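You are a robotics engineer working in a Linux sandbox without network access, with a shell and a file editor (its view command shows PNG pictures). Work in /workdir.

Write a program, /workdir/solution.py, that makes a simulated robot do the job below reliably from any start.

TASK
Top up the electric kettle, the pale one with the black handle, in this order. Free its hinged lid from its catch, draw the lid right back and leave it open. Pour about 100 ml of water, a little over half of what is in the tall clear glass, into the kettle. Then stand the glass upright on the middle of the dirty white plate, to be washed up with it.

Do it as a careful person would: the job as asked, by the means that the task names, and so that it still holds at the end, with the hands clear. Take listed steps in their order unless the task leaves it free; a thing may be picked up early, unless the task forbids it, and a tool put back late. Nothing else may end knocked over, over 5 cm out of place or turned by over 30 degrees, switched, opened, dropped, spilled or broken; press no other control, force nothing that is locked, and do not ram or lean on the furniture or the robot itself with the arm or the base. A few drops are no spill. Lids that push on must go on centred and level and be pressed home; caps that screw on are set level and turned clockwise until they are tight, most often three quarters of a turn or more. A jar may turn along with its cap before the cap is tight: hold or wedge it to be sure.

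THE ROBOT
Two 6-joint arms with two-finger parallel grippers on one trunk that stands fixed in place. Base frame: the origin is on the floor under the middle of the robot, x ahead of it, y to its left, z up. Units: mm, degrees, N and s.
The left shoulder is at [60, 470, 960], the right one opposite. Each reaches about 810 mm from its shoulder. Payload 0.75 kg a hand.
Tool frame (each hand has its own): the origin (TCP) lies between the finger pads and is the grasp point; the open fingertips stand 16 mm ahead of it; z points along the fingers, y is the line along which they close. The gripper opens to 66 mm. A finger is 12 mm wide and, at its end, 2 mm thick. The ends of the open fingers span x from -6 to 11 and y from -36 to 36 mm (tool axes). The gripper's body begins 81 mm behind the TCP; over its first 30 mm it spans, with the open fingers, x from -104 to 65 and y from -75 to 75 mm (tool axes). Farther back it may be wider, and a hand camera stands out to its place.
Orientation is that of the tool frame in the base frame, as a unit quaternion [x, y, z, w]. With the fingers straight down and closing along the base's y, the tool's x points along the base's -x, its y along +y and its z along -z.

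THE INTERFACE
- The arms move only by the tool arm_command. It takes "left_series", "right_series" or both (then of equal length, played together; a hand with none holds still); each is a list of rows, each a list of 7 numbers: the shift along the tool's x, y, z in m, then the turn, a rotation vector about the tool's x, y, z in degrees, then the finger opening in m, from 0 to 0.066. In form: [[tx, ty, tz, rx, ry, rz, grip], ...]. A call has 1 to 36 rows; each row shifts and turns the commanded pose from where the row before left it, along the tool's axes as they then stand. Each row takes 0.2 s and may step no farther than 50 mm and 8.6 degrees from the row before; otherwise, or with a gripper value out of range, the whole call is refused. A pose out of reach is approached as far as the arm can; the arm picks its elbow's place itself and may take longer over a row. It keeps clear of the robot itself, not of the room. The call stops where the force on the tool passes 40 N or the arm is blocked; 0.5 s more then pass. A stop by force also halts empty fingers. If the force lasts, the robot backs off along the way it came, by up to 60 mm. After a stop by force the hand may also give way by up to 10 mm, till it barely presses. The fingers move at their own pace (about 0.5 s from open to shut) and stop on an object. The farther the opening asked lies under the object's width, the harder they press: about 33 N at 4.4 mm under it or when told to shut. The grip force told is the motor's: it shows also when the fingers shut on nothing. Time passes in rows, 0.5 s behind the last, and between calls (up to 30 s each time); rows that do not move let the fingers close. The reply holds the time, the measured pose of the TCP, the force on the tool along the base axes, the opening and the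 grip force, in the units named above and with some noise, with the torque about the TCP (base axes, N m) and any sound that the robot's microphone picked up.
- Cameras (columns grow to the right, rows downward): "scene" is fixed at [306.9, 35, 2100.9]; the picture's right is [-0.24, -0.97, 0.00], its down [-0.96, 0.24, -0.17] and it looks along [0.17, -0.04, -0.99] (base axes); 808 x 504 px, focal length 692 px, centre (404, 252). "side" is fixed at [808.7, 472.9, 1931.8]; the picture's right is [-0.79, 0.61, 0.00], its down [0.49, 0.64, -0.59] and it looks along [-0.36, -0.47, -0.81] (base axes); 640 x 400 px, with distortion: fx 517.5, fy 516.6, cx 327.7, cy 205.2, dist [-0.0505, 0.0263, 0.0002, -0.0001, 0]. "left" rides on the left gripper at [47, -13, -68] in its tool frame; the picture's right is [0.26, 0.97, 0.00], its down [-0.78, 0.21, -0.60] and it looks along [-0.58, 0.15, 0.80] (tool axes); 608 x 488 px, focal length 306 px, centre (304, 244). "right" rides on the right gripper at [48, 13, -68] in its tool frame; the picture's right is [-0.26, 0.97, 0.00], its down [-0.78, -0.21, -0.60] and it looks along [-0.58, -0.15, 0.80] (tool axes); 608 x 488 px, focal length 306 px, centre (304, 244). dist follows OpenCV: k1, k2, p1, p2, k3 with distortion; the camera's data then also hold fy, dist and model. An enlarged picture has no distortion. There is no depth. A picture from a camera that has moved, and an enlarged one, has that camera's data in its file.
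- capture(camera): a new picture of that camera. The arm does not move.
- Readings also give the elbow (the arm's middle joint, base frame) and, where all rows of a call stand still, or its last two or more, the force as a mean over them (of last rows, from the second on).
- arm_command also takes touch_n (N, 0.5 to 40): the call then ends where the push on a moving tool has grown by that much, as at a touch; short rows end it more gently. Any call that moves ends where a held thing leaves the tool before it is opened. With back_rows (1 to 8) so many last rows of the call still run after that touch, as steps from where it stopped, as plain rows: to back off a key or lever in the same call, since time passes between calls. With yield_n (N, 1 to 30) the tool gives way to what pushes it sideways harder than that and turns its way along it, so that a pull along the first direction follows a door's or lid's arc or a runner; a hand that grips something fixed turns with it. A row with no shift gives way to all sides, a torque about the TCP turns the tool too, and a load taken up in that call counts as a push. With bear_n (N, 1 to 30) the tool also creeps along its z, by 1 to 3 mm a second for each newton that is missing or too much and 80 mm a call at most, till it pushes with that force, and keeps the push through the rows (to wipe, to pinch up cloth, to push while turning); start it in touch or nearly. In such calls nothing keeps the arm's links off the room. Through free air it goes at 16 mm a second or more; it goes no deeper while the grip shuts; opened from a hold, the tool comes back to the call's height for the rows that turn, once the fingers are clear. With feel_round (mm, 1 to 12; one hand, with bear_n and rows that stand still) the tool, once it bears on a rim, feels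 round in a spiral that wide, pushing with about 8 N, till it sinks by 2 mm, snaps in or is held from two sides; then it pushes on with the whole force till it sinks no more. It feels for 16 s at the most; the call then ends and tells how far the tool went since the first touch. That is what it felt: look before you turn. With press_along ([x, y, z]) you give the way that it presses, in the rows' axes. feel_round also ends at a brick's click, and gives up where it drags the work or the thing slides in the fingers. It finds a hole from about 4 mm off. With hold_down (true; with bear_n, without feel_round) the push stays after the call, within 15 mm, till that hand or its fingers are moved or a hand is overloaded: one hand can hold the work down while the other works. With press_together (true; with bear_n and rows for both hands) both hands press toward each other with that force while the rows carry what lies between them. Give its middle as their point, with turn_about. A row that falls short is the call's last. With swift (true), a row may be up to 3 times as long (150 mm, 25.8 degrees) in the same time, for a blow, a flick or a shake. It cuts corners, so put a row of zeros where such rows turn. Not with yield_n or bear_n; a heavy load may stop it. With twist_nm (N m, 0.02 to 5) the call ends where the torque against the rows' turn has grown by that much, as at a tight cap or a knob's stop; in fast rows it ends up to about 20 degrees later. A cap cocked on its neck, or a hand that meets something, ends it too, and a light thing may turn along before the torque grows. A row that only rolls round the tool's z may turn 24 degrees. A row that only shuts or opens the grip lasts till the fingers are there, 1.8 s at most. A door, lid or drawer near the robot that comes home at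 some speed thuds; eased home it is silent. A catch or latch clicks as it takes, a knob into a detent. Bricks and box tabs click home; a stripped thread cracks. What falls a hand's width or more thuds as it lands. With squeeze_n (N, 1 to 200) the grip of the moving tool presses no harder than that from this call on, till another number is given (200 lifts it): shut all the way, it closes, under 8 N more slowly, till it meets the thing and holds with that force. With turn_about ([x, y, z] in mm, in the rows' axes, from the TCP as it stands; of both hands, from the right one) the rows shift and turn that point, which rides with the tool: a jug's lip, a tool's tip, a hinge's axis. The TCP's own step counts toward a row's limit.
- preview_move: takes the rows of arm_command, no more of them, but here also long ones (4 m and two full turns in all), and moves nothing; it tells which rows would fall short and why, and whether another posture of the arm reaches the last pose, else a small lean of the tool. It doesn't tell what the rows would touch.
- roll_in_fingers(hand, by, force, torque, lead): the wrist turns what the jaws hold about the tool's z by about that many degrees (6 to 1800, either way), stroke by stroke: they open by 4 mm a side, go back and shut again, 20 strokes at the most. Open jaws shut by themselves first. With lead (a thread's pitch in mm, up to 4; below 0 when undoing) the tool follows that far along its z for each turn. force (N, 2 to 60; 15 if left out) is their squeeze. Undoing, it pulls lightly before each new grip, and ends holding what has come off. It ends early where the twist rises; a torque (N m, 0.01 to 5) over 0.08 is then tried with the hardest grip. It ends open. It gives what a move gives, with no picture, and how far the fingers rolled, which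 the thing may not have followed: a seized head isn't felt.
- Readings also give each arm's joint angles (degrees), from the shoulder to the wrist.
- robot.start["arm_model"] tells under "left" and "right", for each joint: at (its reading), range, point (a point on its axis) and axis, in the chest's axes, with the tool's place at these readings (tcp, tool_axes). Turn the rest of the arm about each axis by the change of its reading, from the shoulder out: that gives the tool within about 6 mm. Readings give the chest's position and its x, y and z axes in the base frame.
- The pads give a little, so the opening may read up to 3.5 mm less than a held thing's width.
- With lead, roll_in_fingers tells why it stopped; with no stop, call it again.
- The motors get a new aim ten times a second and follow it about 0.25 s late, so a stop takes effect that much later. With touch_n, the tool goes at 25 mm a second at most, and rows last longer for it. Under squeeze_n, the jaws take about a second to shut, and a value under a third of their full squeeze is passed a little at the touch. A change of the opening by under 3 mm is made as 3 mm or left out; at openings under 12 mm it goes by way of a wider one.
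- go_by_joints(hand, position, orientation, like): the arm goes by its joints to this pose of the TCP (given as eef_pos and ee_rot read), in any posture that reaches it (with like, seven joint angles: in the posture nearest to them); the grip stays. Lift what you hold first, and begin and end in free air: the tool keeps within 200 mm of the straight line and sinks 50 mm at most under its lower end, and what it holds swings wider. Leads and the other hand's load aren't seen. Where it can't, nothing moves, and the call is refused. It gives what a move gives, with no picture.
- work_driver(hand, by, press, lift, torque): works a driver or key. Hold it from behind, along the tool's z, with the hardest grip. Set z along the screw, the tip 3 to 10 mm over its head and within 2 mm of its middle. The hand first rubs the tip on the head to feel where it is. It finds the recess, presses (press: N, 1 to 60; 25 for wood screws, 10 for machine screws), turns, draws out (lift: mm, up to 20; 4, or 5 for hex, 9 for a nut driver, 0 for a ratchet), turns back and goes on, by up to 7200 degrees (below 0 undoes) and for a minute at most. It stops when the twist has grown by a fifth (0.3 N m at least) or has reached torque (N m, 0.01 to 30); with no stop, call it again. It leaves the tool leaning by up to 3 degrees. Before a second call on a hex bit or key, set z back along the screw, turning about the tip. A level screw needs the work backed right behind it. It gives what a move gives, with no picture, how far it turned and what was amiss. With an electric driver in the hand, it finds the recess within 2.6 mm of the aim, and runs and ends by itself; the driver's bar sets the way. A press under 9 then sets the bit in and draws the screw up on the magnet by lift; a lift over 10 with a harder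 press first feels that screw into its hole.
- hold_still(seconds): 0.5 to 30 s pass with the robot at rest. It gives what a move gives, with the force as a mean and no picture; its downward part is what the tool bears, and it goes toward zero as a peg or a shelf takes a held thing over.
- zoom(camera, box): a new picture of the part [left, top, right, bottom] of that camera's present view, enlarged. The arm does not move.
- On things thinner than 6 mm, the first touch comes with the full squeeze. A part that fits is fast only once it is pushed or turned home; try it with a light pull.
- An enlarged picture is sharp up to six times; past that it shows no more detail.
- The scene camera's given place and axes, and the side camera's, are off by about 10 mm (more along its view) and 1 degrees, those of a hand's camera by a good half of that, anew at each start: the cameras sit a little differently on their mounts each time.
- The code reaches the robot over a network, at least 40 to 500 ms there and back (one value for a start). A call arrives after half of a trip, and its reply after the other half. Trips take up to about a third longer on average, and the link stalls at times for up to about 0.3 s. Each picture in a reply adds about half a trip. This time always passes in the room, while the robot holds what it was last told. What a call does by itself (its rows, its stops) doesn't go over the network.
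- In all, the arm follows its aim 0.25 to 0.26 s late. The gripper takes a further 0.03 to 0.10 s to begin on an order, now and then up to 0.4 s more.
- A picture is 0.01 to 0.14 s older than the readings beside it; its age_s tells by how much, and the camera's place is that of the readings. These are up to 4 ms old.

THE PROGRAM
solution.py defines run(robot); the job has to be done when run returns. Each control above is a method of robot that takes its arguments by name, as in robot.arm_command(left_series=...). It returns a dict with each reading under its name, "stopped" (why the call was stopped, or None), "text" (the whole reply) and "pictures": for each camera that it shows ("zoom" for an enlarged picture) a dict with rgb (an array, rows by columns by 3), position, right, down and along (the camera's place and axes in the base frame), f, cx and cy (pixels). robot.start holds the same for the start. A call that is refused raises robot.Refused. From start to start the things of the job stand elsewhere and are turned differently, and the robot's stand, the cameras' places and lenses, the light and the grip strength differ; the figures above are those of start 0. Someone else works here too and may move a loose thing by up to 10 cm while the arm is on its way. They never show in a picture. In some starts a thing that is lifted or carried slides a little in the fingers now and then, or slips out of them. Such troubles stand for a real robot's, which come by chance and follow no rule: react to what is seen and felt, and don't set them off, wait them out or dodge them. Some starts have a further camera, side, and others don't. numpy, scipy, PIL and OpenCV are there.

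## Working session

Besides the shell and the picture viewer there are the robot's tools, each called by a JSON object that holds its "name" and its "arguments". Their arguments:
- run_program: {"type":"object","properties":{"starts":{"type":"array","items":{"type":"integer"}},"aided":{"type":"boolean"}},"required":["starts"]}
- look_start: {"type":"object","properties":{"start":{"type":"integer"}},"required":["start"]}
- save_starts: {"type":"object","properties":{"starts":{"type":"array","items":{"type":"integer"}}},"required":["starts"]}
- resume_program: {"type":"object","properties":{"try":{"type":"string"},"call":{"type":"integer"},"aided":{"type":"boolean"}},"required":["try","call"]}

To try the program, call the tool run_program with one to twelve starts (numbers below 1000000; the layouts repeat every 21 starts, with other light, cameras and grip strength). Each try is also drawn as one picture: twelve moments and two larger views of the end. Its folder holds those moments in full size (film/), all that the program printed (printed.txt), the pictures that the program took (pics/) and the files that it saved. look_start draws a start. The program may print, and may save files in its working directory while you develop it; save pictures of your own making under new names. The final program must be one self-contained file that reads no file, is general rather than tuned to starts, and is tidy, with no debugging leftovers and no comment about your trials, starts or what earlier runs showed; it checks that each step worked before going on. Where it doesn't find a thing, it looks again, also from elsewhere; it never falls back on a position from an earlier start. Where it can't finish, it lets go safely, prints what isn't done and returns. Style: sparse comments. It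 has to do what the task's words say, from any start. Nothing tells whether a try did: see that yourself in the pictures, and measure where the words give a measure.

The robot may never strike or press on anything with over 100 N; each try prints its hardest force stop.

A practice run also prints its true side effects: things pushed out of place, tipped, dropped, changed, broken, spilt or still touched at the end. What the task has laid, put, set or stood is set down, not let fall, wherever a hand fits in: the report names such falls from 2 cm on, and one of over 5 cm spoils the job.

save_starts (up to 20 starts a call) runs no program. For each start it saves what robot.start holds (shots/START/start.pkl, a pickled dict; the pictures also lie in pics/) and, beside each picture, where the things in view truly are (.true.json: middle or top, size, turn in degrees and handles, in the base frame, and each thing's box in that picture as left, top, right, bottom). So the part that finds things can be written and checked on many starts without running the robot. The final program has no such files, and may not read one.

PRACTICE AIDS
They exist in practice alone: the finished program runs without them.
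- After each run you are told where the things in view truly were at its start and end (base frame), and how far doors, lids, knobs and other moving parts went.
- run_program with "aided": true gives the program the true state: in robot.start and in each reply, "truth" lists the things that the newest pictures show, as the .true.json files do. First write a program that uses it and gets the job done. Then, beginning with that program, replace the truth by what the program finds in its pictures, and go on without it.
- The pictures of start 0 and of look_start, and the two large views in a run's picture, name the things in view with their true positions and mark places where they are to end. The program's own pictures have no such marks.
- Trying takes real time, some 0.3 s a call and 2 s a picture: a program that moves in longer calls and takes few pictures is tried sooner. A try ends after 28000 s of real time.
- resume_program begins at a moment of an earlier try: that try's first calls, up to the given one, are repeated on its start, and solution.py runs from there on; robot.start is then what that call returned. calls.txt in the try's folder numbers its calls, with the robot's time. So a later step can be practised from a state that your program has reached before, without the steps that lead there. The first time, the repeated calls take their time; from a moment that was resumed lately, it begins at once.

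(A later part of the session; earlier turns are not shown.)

```bash
cd /workdir; cat src/b_see.py; cat src/dbg.py
```

```text
# ---------------------------------------------------------------- matching outlines in pictures

K = 6   # points to a stroke of an outline


class View:
    """A picture with the place and axes of its camera."""

    def __init__(self, picture):
        self.rgb = np.asarray(picture['rgb'])[..., :3]
        self.f = picture['f']
        self.centre = np.array([picture['cx'], picture['cy']])
        self.eye = np.array(picture['position'], float)
        self.axes = np.array([picture[k] for k in ('right', 'down', 'along')], float).T
        self.clear = np.ones(self.rgb.shape[:2], np.float32)
        self.blurs = {}

    def pixels(self, d):
        return d[..., :2] / np.maximum(d[..., 2:], 5) * self.f + self.centre

    def project(self, points):
        return self.pixels((points - self.eye) @ self.axes)

    def on_counter(self, pose, height):
        """A pose slid to the counter along the line of sight to a height in the thing."""
        sight = pose[:3] + height * UP - self.eye
        return np.r_[pose[:3] + sight * (COUNTER - pose[2]) / sight[2], pose[3:]]

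    def hide(self, points):
        cv2.fillConvexPoly(self.clear, cv2.convexHull(self.project(points).astype(np.int32)), 0)

    def blurred(self, sigma):
        if sigma not in self.blurs:
            self.blurs[sigma] = np.log(cv2.GaussianBlur(self.rgb.astype(np.float32), (0, 0), sigma) + 15)
        return self.blurs[sigma]

    def plain(self):
        rough = cv2.GaussianBlur(np.abs((self.blurred(1) - self.blurred(3)).mean(-1)), (0, 0), 2)
        return 1 / (1 + (rough / 0.025) ** 2)

    def grain(self):
        """The direction of edges however faint, as vectors at twice the angle of their normals."""
        gx, gy = (cv2.Sobel(self.blurred(0.8), cv2.CV_32F, *order, scale=1 / 8) for order in ((1, 0), (0, 1)))
        parts = cv2.GaussianBlur(np.stack([gx * gx - gy * gy, 2 * gx * gy, gx * gx + gy * gy], -1).mean(2), (0, 0), 1)
        return parts[..., :2] / (parts[..., 2:] + 4e-6)

    def scales(self, pose, mm):
        """Blurs from that many mm at the thing down to a pixel."""
        first = max(1.5, mm * self.f / np.linalg.norm(pose[:3] + 100 * UP - self.eye))
        return [round(s, 1) for s in np.geomspace(first, 1, 2 + int(np.log2(first)))]

    def across(self, uv, sigma):
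        """Mean log colours left of, on and right of each stroke."""
        t = unit(uv[..., -1:, :] - uv[..., :1, :])
        n = np.stack([-t[..., 1], t[..., 0]], -1) * (1.3 * sigma + 0.3)
        return [np.einsum('mgkc->mgc', sample(self.blurred(sigma), uv + s * n)) / K for s in (-1, 0, 1)]

    def edge_strength(self, uv, sigma):
        """How well each stroke lies on a step or a thin line, from 0 to 1; hidden ones count as plain."""
        a, b, c = self.across(uv, sigma)
        e = np.sqrt(np.einsum('mgc->mg', (a - c) ** 2 + 0.6 * (a + c - 2 * b) ** 2) / 3)
        shown = sample(self.clear, uv[:, :, K // 2], cv2.BORDER_CONSTANT)
        return shown * e / (e + 0.15) + 0.3 * (1 - shown)

    def shade(self, x, points, sigma):
        return sample(self.blurred(sigma), self.project(x[:, None, :3] + points)).mean(1)


def sample(image, uv, border=cv2.BORDER_REPLICATE):
    grid = (uv.reshape(len(uv), -1, 2) - 0.5).astype(np.float32)
    return cv2.remap(image, grid, None, cv2.INTER_LINEAR, borderMode=border).reshape(uv.shape[:-1] + image.shape[2:])


def steps(a, b, strokes):
    return a + (b - a) * (np.arange(strokes * K).reshape(strokes, K) + 0.5) / (strokes * K)


def ring(r, z, strokes, half=np.pi):
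    t = steps(-half, half, strokes)
    return xyz(r * np.cos(t), r * np.sin(t), z)


def flanks(eye, radius, low, high, strokes):
    """The two side edges of an upright cone, seen from each eye."""
    cos = radius(eye[:, 2]) / np.hypot(eye[:, 0], eye[:, 1]).clip(1e-6)
    t = np.arctan2(eye[:, 1], eye[:, 0])[:, None] + np.arccos(cos.clip(-1, 1))[:, None] * [-1, 1]
    t, z = t[:, :, None, None], steps(low, high, strokes)
    sides = xyz(radius(z) * np.cos(t), radius(z) * np.sin(t), z)
    return sides.reshape(len(eye), -1, K, 3), (np.abs(cos) < 1)[:, None]


def facing(eye, strokes, rise=0.115):
    mid = strokes[..., K // 2, :]
    return ((unit(mid * [1, 1, 0]) + rise * UP) * (eye[:, None] - mid)).sum(-1) > 0


def gather(eye, *parts):
    strokes = [np.broadcast_to(s, (len(eye),) + s.shape[-3:]) for s, _ in parts]
    weights = [np.broadcast_to(w, s.shape[:2]) for s, (_, w) in zip(strokes, parts)]
    return np.concatenate(strokes, 1), np.concatenate(weights, 1).astype(float)


def glass_outline(eye, x):
    floor, foot = ring(29.7, 14.2, 16), ring(28.8, 1, 12)
    return gather(eye, flanks(eye, glass_radius, 15, 148, 9), (ring(30.7, 149.2, 16), 1),
                  (floor, 1.5 * facing(eye, floor)), (foot, 0.4 * facing(eye, foot)))


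def held_outline(eye, x):
    """From close by, the inner wall shows too above the water."""
    return gather(eye, glass_outline(eye, x), flanks(eye, lambda z: glass_radius(z) - GLASS_WALL, 95, 140, 3))


def plate_outline(eye, x):
    return gather(eye, (ring(134, 24, 36), 1))


def body_outline(eye, x):
    base = ring(78.2, 18, 10)
    return gather(eye, flanks(eye, kettle_radius, 25, 165, 3), (base, facing(eye, base)), (ring(58, 194, 10), 1))


def spouted(strokes):
    grow = 1 + 0.336 * (1 - np.abs(np.arctan2(strokes[..., 1], -strokes[..., 0])) / 0.59).clip(0) ** 1.8
    return strokes * xyz(grow, grow, 1)


def past_body(eye, strokes):
    mid = strokes[..., K // 2, :]
    p = mid[:, :, None] + unit(eye[:, None] - mid)[:, :, None] * np.array([[10], [30], [60], [100], [150]])
    return ~((np.hypot(p[..., 0], p[..., 1]) < kettle_radius(p[..., 2]) - 2) & (p[..., 2] < RIM - 1)).any(-1)


def lid_outline(eye, x):
    lid, shut = x[:, 6], x[:, 6:7] < 8
    eye = swing(eye[:, None], -lid)[:, 0]
    edge, front = ring(58, 199.6, 14, 2.39), xyz(-42.5, steps(-35, 35, 4), 198.5)
    to_eye = unit(eye - KNOB)
    wide = unit(np.cross(UP, to_eye))
    tall = np.cross(to_eye, wide) * np.sqrt(4.2 ** 2 + (11.2 ** 2 - 4.2 ** 2) * to_eye[:, 2:] ** 2)
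    t = steps(0, 2 * np.pi, 8)[..., None]
    knob = KNOB + 11.2 * wide[:, None, None] * np.cos(t) + tall[:, None, None] * np.sin(t)
    return gather(eye, (swing(edge[None], lid), ~shut | ~facing(eye, edge, -0.3)), (swing(front[None], lid), 1),
                  (swing(knob, lid), 0.7 * (eye[:, 2:] > 190)))


def kettle_outline(eye, x):
    base, band, rim = ring(78.2, 18, 20), spouted(ring(58.3, 192.4, 24)), spouted(ring(58.4, RIM, 24))
    run = np.diff(HANDLE, axis=0)
    bar = HANDLE[:-1, None] + run[:, None] * steps(0, 1, 1)[..., None]
    out = 11 * unit(np.cross(run, eye[:, None] - HANDLE[1:]))[:, :, None]
    bar = np.concatenate([bar + out, bar - out], 1)
    return gather(
        eye, flanks(eye, kettle_radius, 25, 165, 6), (base, facing(eye, base)), (band, facing(eye, band)),
        (rim, np.where(rim[:, K // 2, 0] < -44, 1, 0.6 * (x[:, 6:7] >= 8)) * ~facing(eye, rim, -0.3)),
        lid_outline(eye, x), (bar, past_body(eye, bar)))


def body_shade(view, x, sigma):
    d = view.eye - x[:, :3]
    t, z = np.arctan2(d[:, 1:2], d[:, :1]) + np.tile([-0.9, -0.3, 0.3, 0.9], 2), np.repeat([70, 140], 4)
    return view.shade(x, xyz(kettle_radius(z) * np.cos(t), kettle_radius(z) * np.sin(t), z), sigma)


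def kettle_colours(view, x, sigma):
    """A pale body under a dark top."""
    dark = view.shade(x, ring(35, 198, 2).reshape(-1, 3), sigma)
    return 0.3 * (body_shade(view, x, sigma).min(1) - dark.max(1)).clip(-0.5, 0.7)


def dark_parts(view, x, sigma):
    """Lid and handle are dark and plain, unlike the speckled counter."""
    R = spin(x[:, 3:6])
    bar = np.broadcast_to((HANDLE[1:6] + HANDLE[2:7]) / 2, (len(x), 5, 3))
    shown = past_body(np.einsum('mji,mj->mi', R, view.eye - x[:, :3]), np.repeat(bar[:, :, None], K, 2))
    points = np.concatenate([swing(ring(30, 203, 1), x[:, 6]), bar], 1)
    uv = view.project(x[:, None, :3] + points @ R.transpose(0, 2, 1))
    darker = body_shade(view, x, sigma).mean(1)[:, None] - sample(view.blurred(sigma), uv).mean(-1)
    fit = (2 * darker - 0.8).clip(0, 1) * (0.3 + 0.7 * sample(view.plain, uv)) - 0.4
    return 0.15 * (fit * sample(view.clear, uv, cv2.BORDER_CONSTANT) * np.c_[np.ones((len(x), K)), shown]).mean(1)


def plate_colours(view, x, sigma):
    """A white dish with a stain, on the dark counter."""
    rings = ring(105, 18, 4), ring(160, 0, 4), ring(20, 6, 4)
    white, around, stain = (view.shade(x, points.reshape(-1, 3), sigma) for points in rings)
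    return 0.3 * (white.min(1) - around.max(1)).clip(-0.5, 0.7) + 0.2 * (white.min(1) - stain[:, 2]).clip(0, 0.3)


def far_rim(eye, x):
    return gather(eye, (ring(30.7, 149.2, 24, 1.9) @ rz(bearing(-eye[0])).T, 1))


def rim_grain(view, x, sigma):
    """The glass's rim is faint among bright highlights, but the picture's grain runs along it."""
    uv, _ = drawn(view, far_rim, x)
    u, v = np.moveaxis(unit(uv[..., -1:, :] - uv[..., :1, :]), -1, 0)
    along = (sample(view.grain, uv, cv2.BORDER_CONSTANT) * np.stack([v * v - u * u, -2 * u * v], -1)).sum(-1)
    return 0.18 * (along.clip(0) ** 6).mean((1, 2))


def drawn(view, outline, x):
    """Pixels and weights of an outline's strokes for each pose in x."""
    R = spin(x[:, 3:6])
    eye = np.einsum('mji,mj->mi', R, view.eye - x[:, :3])
    strokes, weight = outline(eye, x)
    d = (strokes.reshape(len(x), -1, 3) - eye[:, None]) @ (R.transpose(0, 2, 1) @ view.axes)
    return view.pixels(d).reshape(strokes.shape[:3] + (2,)), weight


def matcher(view, outline, extra=None):
    def score(x, sigma):
        uv, weight = drawn(view, outline, x)
        value = (view.edge_strength(uv, sigma) * weight).sum(1) / weight.sum(1).clip(1e-6)
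        return value + extra(view, x, sigma) if extra else value
    return score


def sharpness(view, outline, pose, share=0.4):
    """How much better the outline lies where it is than a few pixels aside; less where not that share of it shows."""
    uv, weight = drawn(view, outline, pose[None])
    t = np.linspace(0, 2 * np.pi, 12, endpoint=False)
    aside = view.edge_strength(uv + 9 * np.stack([np.cos(t), np.sin(t)], 1)[:, None, None], 1).mean(0)
    shown = weight[0] * sample(view.clear, uv[:, :, K // 2], cv2.BORDER_CONSTANT)[0]
    return float(((view.edge_strength(uv, 1)[0] - aside) * shown).sum() / max(shown.sum(), share * weight.sum(), 1))


def peaks(score, x, sigma, count, gap):
    """The best rows of x that lie apart from each other."""
    value = np.concatenate([score(x[i:i + 800], sigma) for i in range(0, len(x), 800)])
    out = []
    while len(out) < count and np.isfinite(value.max()):
        out.append(x[value.argmax()])
        value[np.linalg.norm(x - out[-1], axis=1) < gap] = -np.inf
    return out


def climb(score, seeds, spread, sigmas, count=160):
    """Cross-entropy search from each seed through ever sharper pictures; gives the best pose and its score."""
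    free = np.flatnonzero(spread)
    spread = np.array(spread, float)[free]
    share = np.log(count // 10 + 0.5) - np.log(np.arange(count // 10) + 1)
    share /= share.sum()
    fits = []
    for seed in seeds:
        x, cov = np.array(seed, float), np.eye(len(free))
        for sigma in np.repeat(sigmas, 4):
            d = RNG.standard_normal((count, len(free))) @ np.linalg.cholesky(cov).T
            tries = np.tile(x, (count, 1))
            tries[:, free] += d * spread
            value = score(tries, sigma) - 0.002 * (((tries - seed)[:, free] / spread) ** 2).sum(1)
            best = np.argsort(-value)[:len(share)]
            x = share @ tries[best]
            cov = 0.3 * cov + 0.7 * (d[best].T * share) @ d[best] + 1e-7 * np.eye(len(free))
        fits.append((x, float(score(x[None], sigmas[-1])[0])))
    return max(fits, key=lambda fit: fit[1])


def spots(centre, reach, step):
    t = np.arange(-reach, reach + 0.1, step)
    dx, dy = (a.ravel() for a in np.meshgrid(t, t))
    x = np.tile(np.array(centre, float), (len(dx), 1))
    x[:, :2] += np.stack([dx, dy], 1)
    return x[np.hypot(dx, dy) <= reach + 0.1]


def find_plate(view, near, reach, rise):
    score, sigmas = matcher(view, plate_outline, plate_colours), view.scales(near, 7)
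    return climb(score, peaks(score, spots(near, reach, 9), sigmas[0], 3, 40), [6, 6, rise, 0, 0, 0], sigmas, 80)


def find_body(view, near, reach):
    score, sigmas = matcher(view, body_outline, kettle_colours), view.scales(near, 4.5)
    return climb(score, peaks(score, spots(near, reach, 7), sigmas[0], 4, 40), [5, 5, 4, 0, 0, 0, 0], sigmas, 80)


def fit_kettle(view, near, rise):
    score = matcher(view, kettle_outline)
    return climb(score, [near] * 3, [4, 4, rise, 0, 0, 3, 4 * (near[6] > 0)], view.scales(near, 2.5))[0]


def find_kettle(view, body, rise, known=None):
    """The kettle's pose from the rough place of its body, open or shut; it is most likely turned as it is known."""
    match, sigmas = matcher(view, kettle_outline, dark_parts), view.scales(body, 2.5)

    def score(x, sigma):
        return match(x, sigma) + (0 if known is None else 0.04 * np.exp(-(wrapped(x[:, 5] - known[5]) / 8) ** 2))

    def best(lid):
        grid = body + list(itertools.product((-3, 0, 3), (-3, 0, 3), (-4, 0, 4), [0], [0], range(0, 360, 6), [lid]))
        fits = [climb(score, [seed], [3, 3, rise, 0, 0, 4, 4 * (lid > 0)], sigmas, 120)
                for seed in peaks(score, grid, sigmas[0], 7, 18)]
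        return fit_kettle(view, max(fits, key=lambda fit: fit[1])[0], rise)

    # A shut lid's outline fits the open rim too, so an open lid counts by its own edges.
    poses = np.array([best(0), best(LID_OPEN)])
    return poses[np.argmax(score(poses, 1) + [0.015, 0.5 * sharpness(view, lid_outline, poses[1])])]


def alike(a, b):
    """Whether two poses of the kettle agree."""
    return apart(a, b) < 20 and abs(wrapped(a[5] - b[5])) < 12 and abs(a[6] - b[6]) < 20


def likeness(then, now, points):
    """Correlation of the fine detail in two pictures of a fixed camera, within the outline of points."""
    inside = cv2.fillConvexPoly(np.zeros_like(now.clear), cv2.convexHull(now.project(points).astype(np.int32)), 1) > 0
    a, b = ((view.blurred(1) - view.blurred(3)).mean(-1)[inside] for view in (then, now))
    return float(np.corrcoef(a, b)[0, 1])


def find_glass(view, near, reach, free):
    score, sigmas = matcher(view, glass_outline), view.scales(near, 2)
    x = spots(near, reach, 3)
    x = x[free(x[:, :3])]
    if not len(x):
        return near
    return climb(score, peaks(score, x, sigmas[0], 8, 10), [2.5, 2.5, 3.5, 0, 0, 0], sigmas, 100)[0]


def fit_held_glass(view, near, grip, between):
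    """The pose of the glass in the fingers, from where it last sat; between is the line along which they close."""
    score, axis = matcher(view, held_outline, rim_grain), spin(near[3:]) @ UP
    between = unit(between - axis * (between @ axis))
    frame = np.array([axis, between, np.cross(axis, between)])

    def poses(x):
        turn = x[:, 3:] @ frame[1:]
        return np.c_[grip + np.einsum('mij,mj->mi', spin(turn), near[:3] - grip + x[:, :3] @ frame), near[3:] + turn]

    def likely(x, sigma):
        change = np.log1p((x / [4, 1, 4, 1.5, 1]) ** 2) @ [2, 1, 1, 1, 1]
        risen = (GRIP_HEIGHT + 1 + (near[:3] - grip) @ axis + x[:, 0]).clip(0)  # it can only slide down
        return score(poses(x), sigma) - 0.003 * change - 0.002 * risen ** 2 - (x[:, 0] < -61)

    grid = np.array(list(itertools.product(np.arange(-60, 12, 1.5), [0], range(-9, 10, 3), range(-12, 13, 4), [0])))
    seeds = [np.zeros(5)] + peaks(likely, grid, 2, 6, 5)
    return poses(climb(likely, seeds, [1.5, 0.7, 2, 2, 0.7], (2, 1.3, 1))[0][None])[0]


LEVELS = np.arange(22, 118, 0.25)


def level_outline(eye, x):
    near, far = ring(29.3, 0, 36), ring(28.3, 0, 36)
    return gather(eye, (near, facing(eye, near, 0)), (far, ~facing(eye, far, 0) & (eye[:, 2:] > 0)))


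def level_scores(view, glass):
    """For each height in an upright glass, how well the water's edge fits there."""
    x = np.pad(glass[:3] + LEVELS[:, None] * spin(glass[3:])[:, 2], ((0, 0), (0, 3)))
    return ndi.gaussian_filter1d(matcher(view, level_outline)(x, 1), 2)


# ---------------------------------------------------------------- where a hand camera truly is

def nominal_mount(side):
    along = unit(np.array([-0.576, 0.154 * side, 0.803]))
    right = unit(np.cross(along, UP))
    return np.array([47.2, -12.7 * side, -67.8]), np.stack([right, np.cross(along, right), along], 1)


def finger_points(points, opening):
    """Points given from one finger's pad, on both fingers in the tool frame."""
    return [(np.array(points, float) + [0, opening / 2, 0]) * [1, s, 1] for s in (1, -1)]


def finger_edges(opening):
    out = []
    for ends, strokes in (([(-1.6, 0, 16), (-21.3, 5.4, -40)], 8), ([(8.55, 0, 16), (-1.6, 0, 16)], 2),
                          ([(14.6, 14.9, -14), (8.55, 2, 16)], 6)):
        for (a, b), way in zip(finger_points(ends, opening), (1, -1)):
            out.append(a + (b - a) * steps(0.05, 0.95, strokes)[:, ::way, None])
    return np.concatenate(out)


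def fit_mount(views, side):
    """Place and axes of a hand's camera in the tool frame, from the dark fingers' outlines, and the score."""
    eye, axes = nominal_mount(side)

    def score(x, sigma):
        total = 0
        for view, opening in views:
            d = finger_edges(opening).reshape(-1, 3) - (eye + x[:, :3] @ axes.T)[:, None]
            uv = view.pixels(d @ (spin(x[:, 3:]) @ axes)).reshape(len(x), -1, K, 2)
            inside, _, outside = view.across(uv, sigma)
            step = (np.exp(outside) - np.exp(inside)).mean(-1)
            total = total + (step / (np.abs(step) + 50)).mean(1)
        return total / len(views)

    t = np.arange(-12, 12.1, 1.5)
    grid = np.pad(np.stack(np.meshgrid(t, t, 2 * t), -1).reshape(-1, 3), ((0, 0), (0, 3)))
    x, value = climb(score, peaks(score, grid, 4, 5, 5), [1.5, 1.5, 3, 0.35, 0.35, 0.35], (3, 1.8, 1, 0.7))
    return (eye + axes @ x[:3], spin(x[3:]) @ axes), value


def thin_lines(view):
    """Pixels on thin bright lines, with the lines' directions."""
    g = np.log(view.rgb[..., 2].astype(np.float32) + 12)
    gx, gy, xx, xy, yy = (ndi.gaussian_filter(g, 1.3, order=o) for o in ((0, 1), (1, 0), (0, 2), (1, 1), (2, 0)))
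    half, angle = np.hypot((xx - yy) / 2, xy), 0.5 * np.arctan2(-2 * xy, yy - xx)
    bend, nx, ny = (xx + yy) / 2 - half, np.cos(angle), np.sin(angle)
    t = -(gx * nx + gy * ny) / np.minimum(bend, -1e-9)
    on = (bend < -0.008) & (np.abs(bend + 2 * half) < -0.45 * bend) & (np.abs(t * nx) < 0.5) & (np.abs(t * ny) < 0.5)
    on &= (ndi.minimum_filter(g, 9) > np.log(47)) & (view.clear > 0)
    v, u = np.nonzero(on)
    return np.stack([u + (t * nx)[on], v + (t * ny)[on]], 1) + 0.5, np.stack([-ny[on], nx[on]], 1)


def fit_tiles(view):
    """From the wall's diagonal 100 mm tiles: the turn that sets the camera's axes right, and the wall's x."""
    diagonals = np.array([[0, 1, 1], [0, 1, -1]]) / np.sqrt(2)
    uv, run = thin_lines(view)
    ray = unit(np.c_[(uv - view.centre) / view.f, np.ones(len(uv))] @ view.axes.T)
    plane = unit(np.cross(ray, run @ view.axes[:, :2].T))
    miss = np.abs(plane @ diagonals.T) / np.sqrt(1.0001 - (ray @ diagonals.T) ** 2)
    keep = (miss.min(1) < 0.25) & (ray[:, 0] > 0.4) & (ray[:, 2] > -0.45)
    ray, family = ray[keep], miss.argmin(1)[keep]
    if len(ray) < 300:
        return None
    across = diagonals[1 - family]

    # The right turn makes both families of joints periodic on the wall.
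    t = np.arange(-9, 9.1, 1.5)
    turns = np.stack(np.meshgrid(t, t, t), -1).reshape(-1, 3)
    turns = spin(turns[np.linalg.norm(turns, axis=1) < 10.6])
    few = slice(None, None, max(1, len(ray) // 1200))
    r = ray[few] @ turns.transpose(0, 2, 1)
    bins = np.round((r * across[few]).sum(2) / r[..., 0] * 128).astype(int) % 1024
    bins += 1024 * family[few] + 2048 * np.arange(len(turns))[:, None]
    rates = np.fft.rfftfreq(1024, 1 / 128)
    band = (rates > 3.2) & (rates < 12.5)
    waves = np.fft.rfft(np.bincount(bins.ravel(), minlength=2048 * len(turns)).reshape(-1, 2, 1024))[..., band]
    power = np.sqrt(np.abs(waves)).sum(1) / rates[band] ** 0.05
    i, j = np.unravel_index(power.argmax(), power.shape)
    E, rate, phase = turns[i], rates[band][j], -np.angle(waves[i, :, j]) / (2 * np.pi)

    for k in range(24):
        r = ray @ E.T
        w = (r * across).sum(1) / r[:, 0]
        slope = (across - w[:, None] * [1, 0, 0]) / r[:, :1]
        px = view.f / rate / np.linalg.norm(slope, axis=1)
        off = ((w * rate - phase[family] + 0.5) % 1 - 0.5) * px
        J = np.c_[np.cross(r, slope) * rate, w, family - 1, -family] * px[:, None]
        weight = (1 - (off / max(1.4, 8 * 0.8 ** k)) ** 2).clip(0) ** 2
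        H = J.T @ (J * weight[:, None]) + 1e-6 * np.eye(6)
        d = -np.linalg.solve(H, J.T @ (weight * off))
        E, rate, phase = spin(np.degrees(d[:3])) @ E, rate + d[3], phase + d[4:]
    hits = np.bincount(family[np.abs(off) < 1], minlength=2)
    doubt = np.degrees(np.sqrt(np.diag(np.linalg.inv(H))[:3].max()))
    if hits.min() < 120 or hits.sum() < 0.2 * len(ray) or doubt > 0.3 or not 3 < rate < 13:
        return None
    return E, view.eye[0] + 100 * rate




# ======== development only
import pickle as _pk, traceback as _tb, time as _tm
np.set_printoptions(suppress=True, linewidth=170, precision=1)
_N = [0]; _LOG = []; _T = {}; _SUM = []; _COUNT = ('swing_lid', 'grasp', 'set_down', 'tip')
def _keep(view, name, pose):
    _N[0] += 1
    _LOG.append(dict(n=_N[0], name=name, pose=np.array(pose), png=cv2.imencode('.png', view.rgb)[1], f=view.f, centre=view.centre, T=dict(_T), eye=view.eye, axes=view.axes, clear=np.packbits(view.clear > 0)))
    return _N[0]
def _log(*a):
    open('log.txt', 'a').write(' '.join(str(x) for x in a) + '\n')
_sharp = sharpness
def sharpness(view, outline, pose, *a):
    v = _sharp(view, outline, pose, *a); name = outline.__name__
    if name == 'lid_outline': _log(f'  lid {pose} {v:.2f}'); return v
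    t = _T.get({'kettle_outline': 'kettle lid', 'glass_outline': 'tall glass', 'held_outline': 'tall glass', 'plate_outline': 'dinner plate'}.get(name))
    extra = ''
    if t:
        c = pose[:3] + (spin(pose[3:6]) @ UP * 75 if name in ('glass_outline', 'held_outline') else 0)
        ref = np.array(t['centre'], float)
        if name == 'kettle_outline':
            k = _T.get('electric kettle')
            if k:
                ref = np.r_[np.array(k['centre'][:2]) - 28.5 * rz(k['yaw'])[:2, 0], COUNTER]
                extra = f" dyaw {(pose[5] - k['yaw'] + 180) % 360 - 180:.1f} lid {t['now']}"
        if name == 'plate_outline': ref[2] = COUNTER
        extra = f'err {c - ref}' + extra + (f" tilt {t.get('tilt')}" if name in ('glass_outline', 'held_outline') else '')
    _log(f'  #{_keep(view, name, pose)} {name} {pose} sharp {v:.2f} {extra}')
    return v
_level = level_scores
def level_scores(view, glass):
    r = _level(view, glass); v = LEVELS[r.argmax()]
    _log(f'  #{_keep(view, "level_outline", np.r_[glass[:3] + v * spin(glass[3:])[:, 2], 0, 0, 0])} level {v:.1f} ml {water_ml(v):.1f} score {r.max():.2f}'); _LOG[-1]['glass'] = glass; return r
def _wrap(cls, name, show=None):
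    f = getattr(cls, name)
    def g(self, *a, **k):
        if not show: _log(name, *[x.name if isinstance(x, Arm) else x for x in a if not isinstance(x, (list, tuple))])
        try: r = f(self, *a, **k)
        except Trouble as e: _log('  TROUBLE in', name, e); _SUM.append(f'TROUBLE {e}'[:110]) if not getattr(e, 'told', 0) else 0; e.told = 1; raise
        except Exception as e: _log(_tb.format_exc()); _SUM.append('EXC ' + repr(e)); raise
        if name in _COUNT: _SUM.append(name + ':' + ''.join(x.name[0] for x in a if isinstance(x, Arm)) + ('' if r is None or r is True else '!'))
        if show: _log('  ->', name, str(show(self, r)).replace('array', ''))
        return r
    setattr(cls, name, g)
for _n in ('see_kettle', 'see_plate', 'see_glass', 'swing_lid', 'pick_up', 'grasp', 'set_down', 'tip', 'take', 'line_up', 'carry', 'let_go', 'open_lid', 'top_up', 'stand_glass'): _wrap(Job, _n)
for _n in ('kettle_from_above', 'plate_from_above'): _wrap(Job, _n, lambda s, r: r)
_wrap(Job, 'see_load', lambda s, r: [(a.load[0] + GRIP_HEIGHT * a.load[1], (a.load[1] * 57.3), a.opening) for a in s.arms if a.load])
_wrap(Job, 'water_seen', lambda s, r: (_SUM.append(f'{r:.0f}ml' + (f'(t{s.tipped:.1f} m{water_ml(tilt=s.tipped):.0f})' if s.tipped else '')), round(r, 1), s.tipped))
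_wrap(Arm, 'calibrate', lambda s, r: (s.name, s.mount[0], s.offset, s.room.wall))
_wrap(Arm, 'regain', lambda s, r: (s.name, s.q, s.p - s.goal[0]))
_wrap(Arm, 'travel', lambda s, r: (s.name, s.q, s.p - s.goal[0]))
_wrap(Arm, 'settle', lambda s, r: (s.name, s.q, s.p - s.goal[0], turn_of(s.R.T @ s.goal[1]), 'lead', s.lead*10))
_wrap(Arm, 'follow', lambda s, r: (s.name, s.q, s.p - s.goal[0]))
_wrap(Arm, 'set_grip', lambda s, r: s.opening)
_note = Arm.note
def _n2(self, reply):
    if 'sound' in reply['text'] or 'heard' in reply['text']: _log('  SOUND', [l for l in reply['text'].split('\n') if 'sound' in l or 'heard' in l])
    return _note(self, reply)
Arm.note = _n2
_lk = likeness
def likeness(*a):
    v = _lk(*a); _log('  likeness', round(v, 2)); return v
_fp = find_plate
def find_plate(view, near, reach, rise):
    r = _fp(view, near, reach, rise); _log(f'  #{_keep(view, "plate_outline", r[0])} find_plate {r[0]} {r[1]:.2f}'); return r
_fb = find_body
def find_body(view, near, reach):
    r = _fb(view, near, reach); _log(f'  find_body {r[0]} {r[1]:.2f}'); return r
_ft = fit_tiles
def fit_tiles(view):
    r = _ft(view); _log('  tiles', r and (turn_of(r[0]), round(r[1]))); return r
_ls = least_squares
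def least_squares(f, x, **k):
    r = _ls(f, x, **k); _log('  offsets', r.x, 'resid', r.fun[:-7] * .4); return r
_print = print
def print(*a): _log('  PRINT', *a); _print(*a) if a[0] != 'down' else None
_look = Arm.look
def _l2(self, **k):
    v = _look(self, **k); _log(f'  #{_keep(v, "look", np.zeros(6))} look {self.name} q {self.q}'); _LOG[-1].update(q=self.q, R=self.R, p=self.p, offset=self.offset, arm=self.name); return v
Arm.look = _l2
class _Spy:
    def __init__(s, r): s._r = r; s.start = r.start; s.Refused = r.Refused; s._see(r.start)
    def _see(s, reply):
        for t in reply.get('truth') or []: _T[t['name']] = t
    def __getattr__(s, n):
        f = getattr(s._r, n)
        def g(**k):
            try: r = f(**k)
            except s.Refused as e: _log('  REFUSED', n, e); raise
            s._see(r)
            if 'left_force' in r: _LAST[0] = r
            if r.get('stopped'): _log('  STOPPED', r['stopped'])
            if 'out of reach' in r.get('text', ''): _log('  SHORT', [l for l in r['text'].split('\n') if 'out of reach' in l])
            return r
        return g
_REC = []; _FINE = [False]; _ROWS = [False]
_send = Arm.send
def _s2(self, poses, **o):
    for part in ([[p] for p in poses] if _FINE[0] else [poses]):
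        try: _send(self, part, **o)
        finally:
            _REC.append(dict(arm=self.name, sent=self.sent, q=self.q.copy(), p=self.p, R=self.R, load=self.load, n=len(part), force=_LAST[0][self.name + '_force'], fine=_FINE[0], T=dict(_T), offset=self.offset))
        if _FINE[0] and 'electric kettle' in _T or _ROWS[0]:
            k = _T['electric kettle']
            _log('    row', self.p - self.goal[0], turn_of(self.goal[1].T @ self.R), 'F', _LAST[0][self.name + '_force'], 'open', self.opening, 'kettle', np.array(k['centre'][:2]) - 28.5 * rz(k['yaw'])[:2, 0], k['centre'][2], k['yaw'], k.get('tilt'), 'lid', _T['kettle lid']['now'], 'q', self.q)
Arm.send = _s2
_LAST = [None]
_run = run
def run(robot):
    try: _run(_Spy(robot))
    except Exception: print(_tb.format_exc()); _log(_tb.format_exc())
    finally: _print(*_SUM); _pk.dump(_LOG, open('views.pkl', 'wb')); _pk.dump(_REC, open('rec.pkl', 'wb'))
```

```bash
cd /workdir; ls; ls tries 2>/dev/null | tail -30; cat dev/pp.py; cat dev/s2.py; cat dev/slips.py
```

```text
__pycache__
dev
pics
runs
shots
solution.py
src
src_v18
src_v21
src_v28
src_v30
src_v31
src_v32
src_v34
src_v35
src_v38
start0
tab.py
import sys,glob,cv2,numpy as np,json
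sys.path.insert(0,'/workdir/dev')
from viz import grid,gam
run,a,b=sys.argv[1],int(sys.argv[2]),int(sys.argv[3]); s=float(sys.argv[4]) if len(sys.argv)>4 else .7; c=int(sys.argv[5]) if len(sys.argv)>5 else 4
ims=[]
for f in sorted(glob.glob(f'/workdir/runs/{run}/pics/*.png')):
    n=f.split('/')[-1]
    if a<=int(n.split('_')[0])<=b:
        im=cv2.imread(f)[...,::-1]; j=json.load(open(f[:-3]+'json'))
        if 'left' in n or 'right' in n: im=im[::-1,::-1]
        im=cv2.resize(gam(im.copy(),.8),(int(608*s),int(488*s)),interpolation=cv2.INTER_AREA)
        cv2.putText(im,n[:-4],(4,16),0,.55,(255,255,0),2); ims.append(im); print(n,np.round(j.get('position',[0])))
grid(ims,c)
import sys,glob,pickle,json; sys.path.insert(0,'/workdir/dev')
import numpy as np, cv2
import sol
from sol import *
def pic(run,n):
    f=f'/workdir/runs/{run}/pics/{n}'; j=json.load(open(f+'.json')); j['rgb']=cv2.imread(f+'.png')[...,::-1].copy(); return View(j)
run='038_start1083'
mount,v=fit_mount([(pic(run,'032_right'),30.),(pic(run,'036_right'),66.)],-1); print(mount[0],v)
R=aim(0,14); p=np.array([500,0,1050.]); out=[]; load=GRIP_LOAD
for n in ('219','222','226','230','234','237'):
    view=pic(run,n+'_right'); view.eye,view.axes=p+R@mount[0],R@mount[1]
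    for finger in finger_points(FINGER_COVER,61): view.hide(p+finger@R.T)
    axis=R@load[1]; lean=unit(np.cross(UP,axis))*np.degrees(np.arccos(axis[2].clip(-1,1)))
    pose=fit_held_glass(view,np.r_[p+R@load[0],lean],p,R[:,1]); s=sharpness(view,held_outline,pose)
    new=R.T@(pose[:3]-p),R.T@spin(pose[3:])@UP
    print(n,(pose-np.r_[p,0,0,0]).round(1),'height',round(-new[0]@new[1],1),'sharp',round(s,2))
    if n>'222': out.append(dict(run=run,n=int(n),view=dict(png=cv2.imencode('.png',view.rgb)[1],f=view.f,centre=view.centre,eye=view.eye,axes=view.axes,clear=np.packbits(view.clear>0)),p=p,R=R,before=good))
    else: good=new
    if s>.08: load=new
pickle.dump(out,open('slide_pos.pkl','wb'))
import glob,re,numpy as np,sys
num=lambda s:[float(x) for x in re.findall(r'-?\d+\.?\d*(?:e[-+]?\d+)?',s)]
n=0
for d in sorted(glob.glob('/workdir/runs/0[23][0-9]_*')):
    if int(d[14:17])<int(sys.argv[1]): continue
    try: L=open(d+'/log.txt').read().split('\n')
    except Exception: continue
    n+=1; step='';prev=None;pose=None;pp=None;k=0;ev=[]
    for l in L:
        if l and l[0] not in ' ':
            step=' '.join(l.split()[:2]); k=0
            if step.startswith('grasp'): prev=None
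        if 'held_outline' in l: pp=pose; pose=num(l.split('held_outline')[1]); k+=1
        if 'TROUBLE' in l and 'left the' in l and prev is not None: ev.append(f'OUT in {step} after z {pose[2]-910:.0f}'); prev=None
        if '-> see_load' in l:
            v=num(l)
            if len(v)<7: continue
            if prev is not None and v[0]-prev[0]>7: ev.append(f'{step}#{k} slid {v[0]-prev[0]:.0f} z {pp[2]-910:.0f}->{pose[2]-910:.0f} lean {np.hypot(*pose[3:5]):.0f} s{pose[6]:.2f}')
            prev=v
    if ev: print(d[14:],'|',' | '.join(ev))
print(n)
```

```bash
cd /workdir; ls runs/038_start1083 runs/038_start1083/pics | head -80 | tr '\n' ' '; echo; sed -n 1,5p runs/038_start1083/calls.txt | cut -c1-250; grep -n "^2[0-4][0-9]" runs/038_start1083/calls.txt | cut -c1-200 | head -50; python3 dev/pp.py 038_start1083 215 240 .6 4
```

```text
runs/038_start1083: calls.txt film film.png pics printed.txt solution.py  runs/038_start1083/pics: 000_left.json 000_left.png 000_right.json 000_right.png 000_scene.json 000_scene.png 000_side.json 000_side.png 006_left.json 006_left.png 010_left.json 010_left.png 012_left.json 012_left.png 016_left.json 016_left.png 021_left.json 021_left.png 025_left.json 025_left.png 032_right.json 032_right.png 036_right.json 036_right.png 038_right.json 038_right.png 042_right.json 042_right.png 047_right.json 047_right.png 051_right.json 051_right.png 053_scene.json 053_scene.png 054_scene.json 054_scene.png 055_zoom.json 055_zoom.png 056_scene.json 056_scene.png 059_right.json 059_right.png 063_right.json 063_right.png 066_scene.json 066_scene.png 067_scene.json 067_scene.png 068_zoom.json 068_zoom.png 072_left.json 072_left.png 073_scene.json 073_scene.png 077_left.json 077_left.png 081_left.json 081_left.png 096_left.json 096_left.png 097_scene.json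 097_scene.png 101_left.json 101_left.png 105_left.json 105_left.png 109_left.json 109_left.png 112_left.json 112_left.png 119_left.json 
1 0.9 s go_by_joints
2 5.4 s arm_command
3 6.8 s arm_command
4 7.7 s arm_command
5 7.8 s capture
200:200 368.1 s capture
201:201 369.8 s capture
202:202 373.4 s arm_command
203:203 374.2 s arm_command
204:204 374.4 s capture
205:205 378.2 s arm_command
206:206 379.1 s arm_command
207:207 379.2 s capture
208:208 380.7 s capture
209:209 383.4 s arm_command
210:210 385.9 s arm_command
211:211 387.4 s arm_command
212:212 388.9 s arm_command
213:213 390.5 s arm_command
214:214 392.3 s arm_command
215:215 394.7 s arm_command
216:216 396.6 s arm_command
217:217 399.0 s arm_command
218:218 399.9 s arm_command
219:219 400.0 s capture
220:220 403.4 s arm_command
221:221 403.5 s capture
222:222 405.6 s arm_command
223:223 406.8 s arm_command
224:224 406.9 s capture
225:225 409.4 s arm_command
226:226 410.2 s arm_command
227:227 410.4 s capture
228:228 415.8 s arm_command
229:229 417.0 s arm_command
230:230 417.8 s arm_command
231:231 417.9 s capture
232:232 419.9 s arm_command
233:233 420.8 s arm_command
234:234 420.9 s capture
235:235 422.4 s arm_command
236:236 423.3 s arm_command
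237:237 423.4 s capture
238:238 424.9 s arm_command
239:239 426.9 s arm_command
240:240 428.3 s arm_command
241:241 429.2 s arm_command
242:242 429.3 s capture
243:243 432.6 s arm_command
244:244 433.5 s arm_command
245:245 433.6 s capture
246:246 437.2 s arm_command
247:247 438.7 s arm_command
248:248 440.1 s arm_command
249:249 441.8 s arm_command
219_right.png [471. -60. 950.]
222_right.png [471. -59. 995.]
223_scene.png [ 584.   22. 2113.]
226_right.png [ 379. -178. 1050.]
227_scene.png [ 584.   22. 2113.]
230_right.png [ 449. -292. 1065.]
231_scene.png [ 584.   22. 2113.]
234_right.png [ 408. -339. 1137.]
237_right.png [ 519. -410. 1125.]
238_scene.png [ 584.   22. 2113.]
```

View /workdir/pics/z.png

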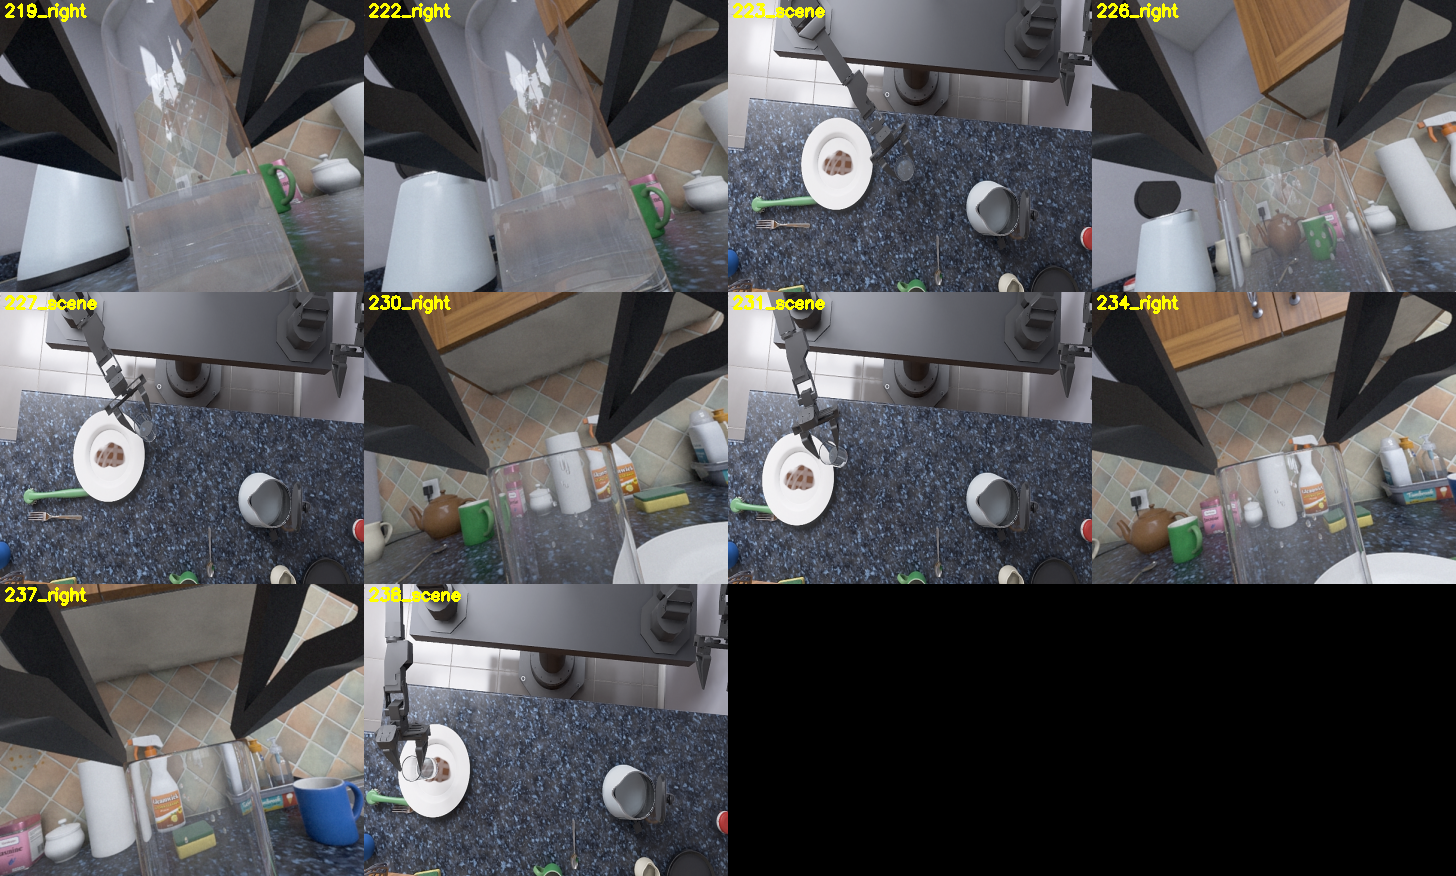

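```bash
cd /workdir; ls runs/038_start1082/pics | grep png | tr '\n' ' ' | cut -c1-1500; echo; cat runs/038_start1082/printed.txt | head; ls runs/038_start1082/film; grep -n "^\(1[0-9][0-9]\|2[0-4][0-9]\)" runs/038_start1082/calls.txt | cut -d: -f2 | tr '\n' ';' | cut -c1-4000
```

```text
000_left.png 000_right.png 000_scene.png 000_side.png 006_left.png 010_left.png 012_left.png 016_left.png 021_left.png 025_left.png 032_right.png 035_right.png 038_right.png 042_right.png 047_right.png 051_right.png 053_scene.png 054_scene.png 055_zoom.png 056_scene.png 059_right.png 063_right.png 066_scene.png 067_scene.png 068_zoom.png 072_left.png 073_scene.png 078_left.png 081_left.png 091_left.png 092_scene.png 096_left.png 101_left.png 104_left.png 107_left.png 115_left.png 120_left.png 129_left.png 134_left.png 137_left.png 140_left.png 147_left.png 151_left.png 152_scene.png 155_left.png 159_left.png 162_left.png 165_left.png 169_left.png 172_left.png 173_scene.png 176_left.png 188_left.png 191_left.png 195_left.png 198_left.png 201_left.png 214_right.png 218_right.png 221_right.png 224_right.png 230_right.png 233_right.png 234_scene.png 240_scene.png 243_right.png 246_right.png 250_right.png 253_right.png 256_right.png 259_right.png 262_right.png 266_right.png 270_scene.png 273_left.png 276_left.png 279_left.png 282_left.png 286_left.png 289_left.png 292_left.png 296_scene.png 299_left.png 302_left.png 305_left.png 308_left.png 312_left.png 315_left.png 318_left.png 322_scene.png 325_left.png 328_left.png 331_left.png 334_left.png 337_left.png 341_left.png 344_left.png 348_scene.png 351_left.png 354_left.png 357_left.png 360_left.png 363_left.png 367_left.png 370_left.png 374_scene.png 377_left.png 380_left.png 383_left.png 386_left.png 389_left.png 392_left.png 396_

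Not done: standing the glass on the plate (the glass is not found).
00_0s.png
01_47s.png
02_82s.png
03_107s.png
04_155s.png
05_217s.png
06_287s.png
07_375s.png
08_495s.png
09_557s.png
10_634s.png
11_686s.png
100 184.1 s capture;101 187.5 s arm_command;102 188.9 s arm_command;103 190.3 s arm_command;104 192.7 s arm_command;105 194.6 s arm_command;106 198.2 s arm_command;107 199.0 s arm_command;108 199.1 s capture;109 203.9 s arm_command;110 205.2 s arm_command;111 206.0 s arm_command;112 206.1 s capture;113 208.0 s arm_command;114 208.9 s arm_command;115 209.0 s capture;116 210.5 s arm_command;117 211.3 s arm_command;118 211.4 s capture;119 212.8 s arm_command;120 213.7 s arm_command;121 215.5 s arm_command;122 216.9 s arm_command;123 217.7 s arm_command;124 217.8 s capture;125 220.5 s arm_command;126 222.5 s arm_command;127 223.3 s arm_command;128 223.4 s capture;129 224.6 s capture;130 231.0 s arm_command;131 231.8 s arm_command;132 231.9 s capture;133 235.8 s arm_command;134 236.8 s arm_command;135 236.9 s capture;136 240.4 s arm_command;137 241.2 s arm_command;138 241.3 s capture;139 245.2 s arm_command;140 246.0 s arm_command;141 246.1 s capture;142 249.5 s arm_command;143 250.3 s arm_command;144 250.5 s capture;145 254.0 s arm_command;146 254.8 s arm_command;147 254.9 s capture;148 256.0 s capture;149 260.4 s arm_command;150 261.2 s arm_command;151 261.3 s capture;152 263.5 s arm_command;153 269.3 s arm_command;154 271.1 s arm_command;155 275.8 s arm_command;156 278.4 s arm_command;157 280.0 s arm_command;158 284.2 s arm_command;159 286.9 s arm_command;160 287.7 s arm_command;161 287.8 s capture;162 296.5 s arm_command;163 297.3 s arm_command;164 297.4 s capture;165 301.9 s arm_command;166 302.8 s arm_command;167 302.9 s capture;168 307.6 s arm_command;169 308.4 s arm_command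;170 308.5 s capture;171 312.9 s arm_command;172 313.7 s arm_command;173 313.8 s capture;174 316.8 s arm_command;175 317.8 s arm_command;176 320.3 s arm_command;177 321.9 s arm_command;178 323.1 s arm_command;179 325.5 s arm_command;180 327.4 s arm_command;181 332.2 s arm_command;182 336.5 s arm_command;183 337.3 s arm_command;184 337.4 s capture;185 342.5 s arm_command;186 343.7 s arm_command;187 344.5 s arm_command;188 344.6 s capture;189 346.7 s arm_command;190 347.6 s arm_command;191 347.7 s capture;192 349.2 s arm_command;193 350.1 s arm_command;194 350.2 s capture;195 351.6 s arm_command;196 353.4 s arm_command;197 354.8 s arm_command;198 355.6 s arm_command;199 355.7 s capture;200 359.2 s arm_command;201 360.0 s arm_command;202 360.1 s capture;203 361.7 s capture;204 366.3 s arm_command;205 367.2 s go_by_joints;206 368.4 s arm_command;207 370.0 s arm_command;208 374.6 s arm_command;209 374.8 s capture;210 378.5 s arm_command;211 379.3 s arm_command;212 379.4 s capture;213 385.0 s arm_command;214 385.8 s arm_command;215 385.9 s capture;216 393.8 s arm_command;217 394.6 s arm_command;218 394.7 s capture;219 399.7 s arm_command;220 400.6 s arm_command;221 400.7 s capture;222 404.0 s arm_command;223 404.8 s arm_command;224 404.9 s capture;225 408.8 s arm_command;226 409.6 s arm_command;227 409.7 s capture;228 413.7 s arm_command;229 414.5 s arm_command;230 414.6 s capture;231 419.6 s arm_command;232 420.4 s arm_command;233 420.5 s capture;234 422.5 s arm_command;235 423.8 s arm_command;236 426.0 s arm_command;237 426.1 s capture;238 430.1 s arm_command;239 430.9 s arm_command;240 431.0 s capture;241 434.4 s arm_command;242 435.2 s arm_command;243 435.3 s capture;244 441.1 s arm_command;245 441.9 s arm_command;246 442.0 s capture;247 445.1 s arm_command;248 445.9 s arm_command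;249 446.0 s capture;
```

```bash
cd /workdir; python3 dev/pp.py 038_start1082 228 246 .6 4
```

```text
230_right.png [457. -41. 948.]
233_right.png [457. -41. 994.]
234_scene.png [ 546. -168. 2110.]
240_scene.png [ 546. -168. 2110.]
243_right.png [ 301. -220. 1130.]
246_right.png [ 444. -292. 1130.]
```

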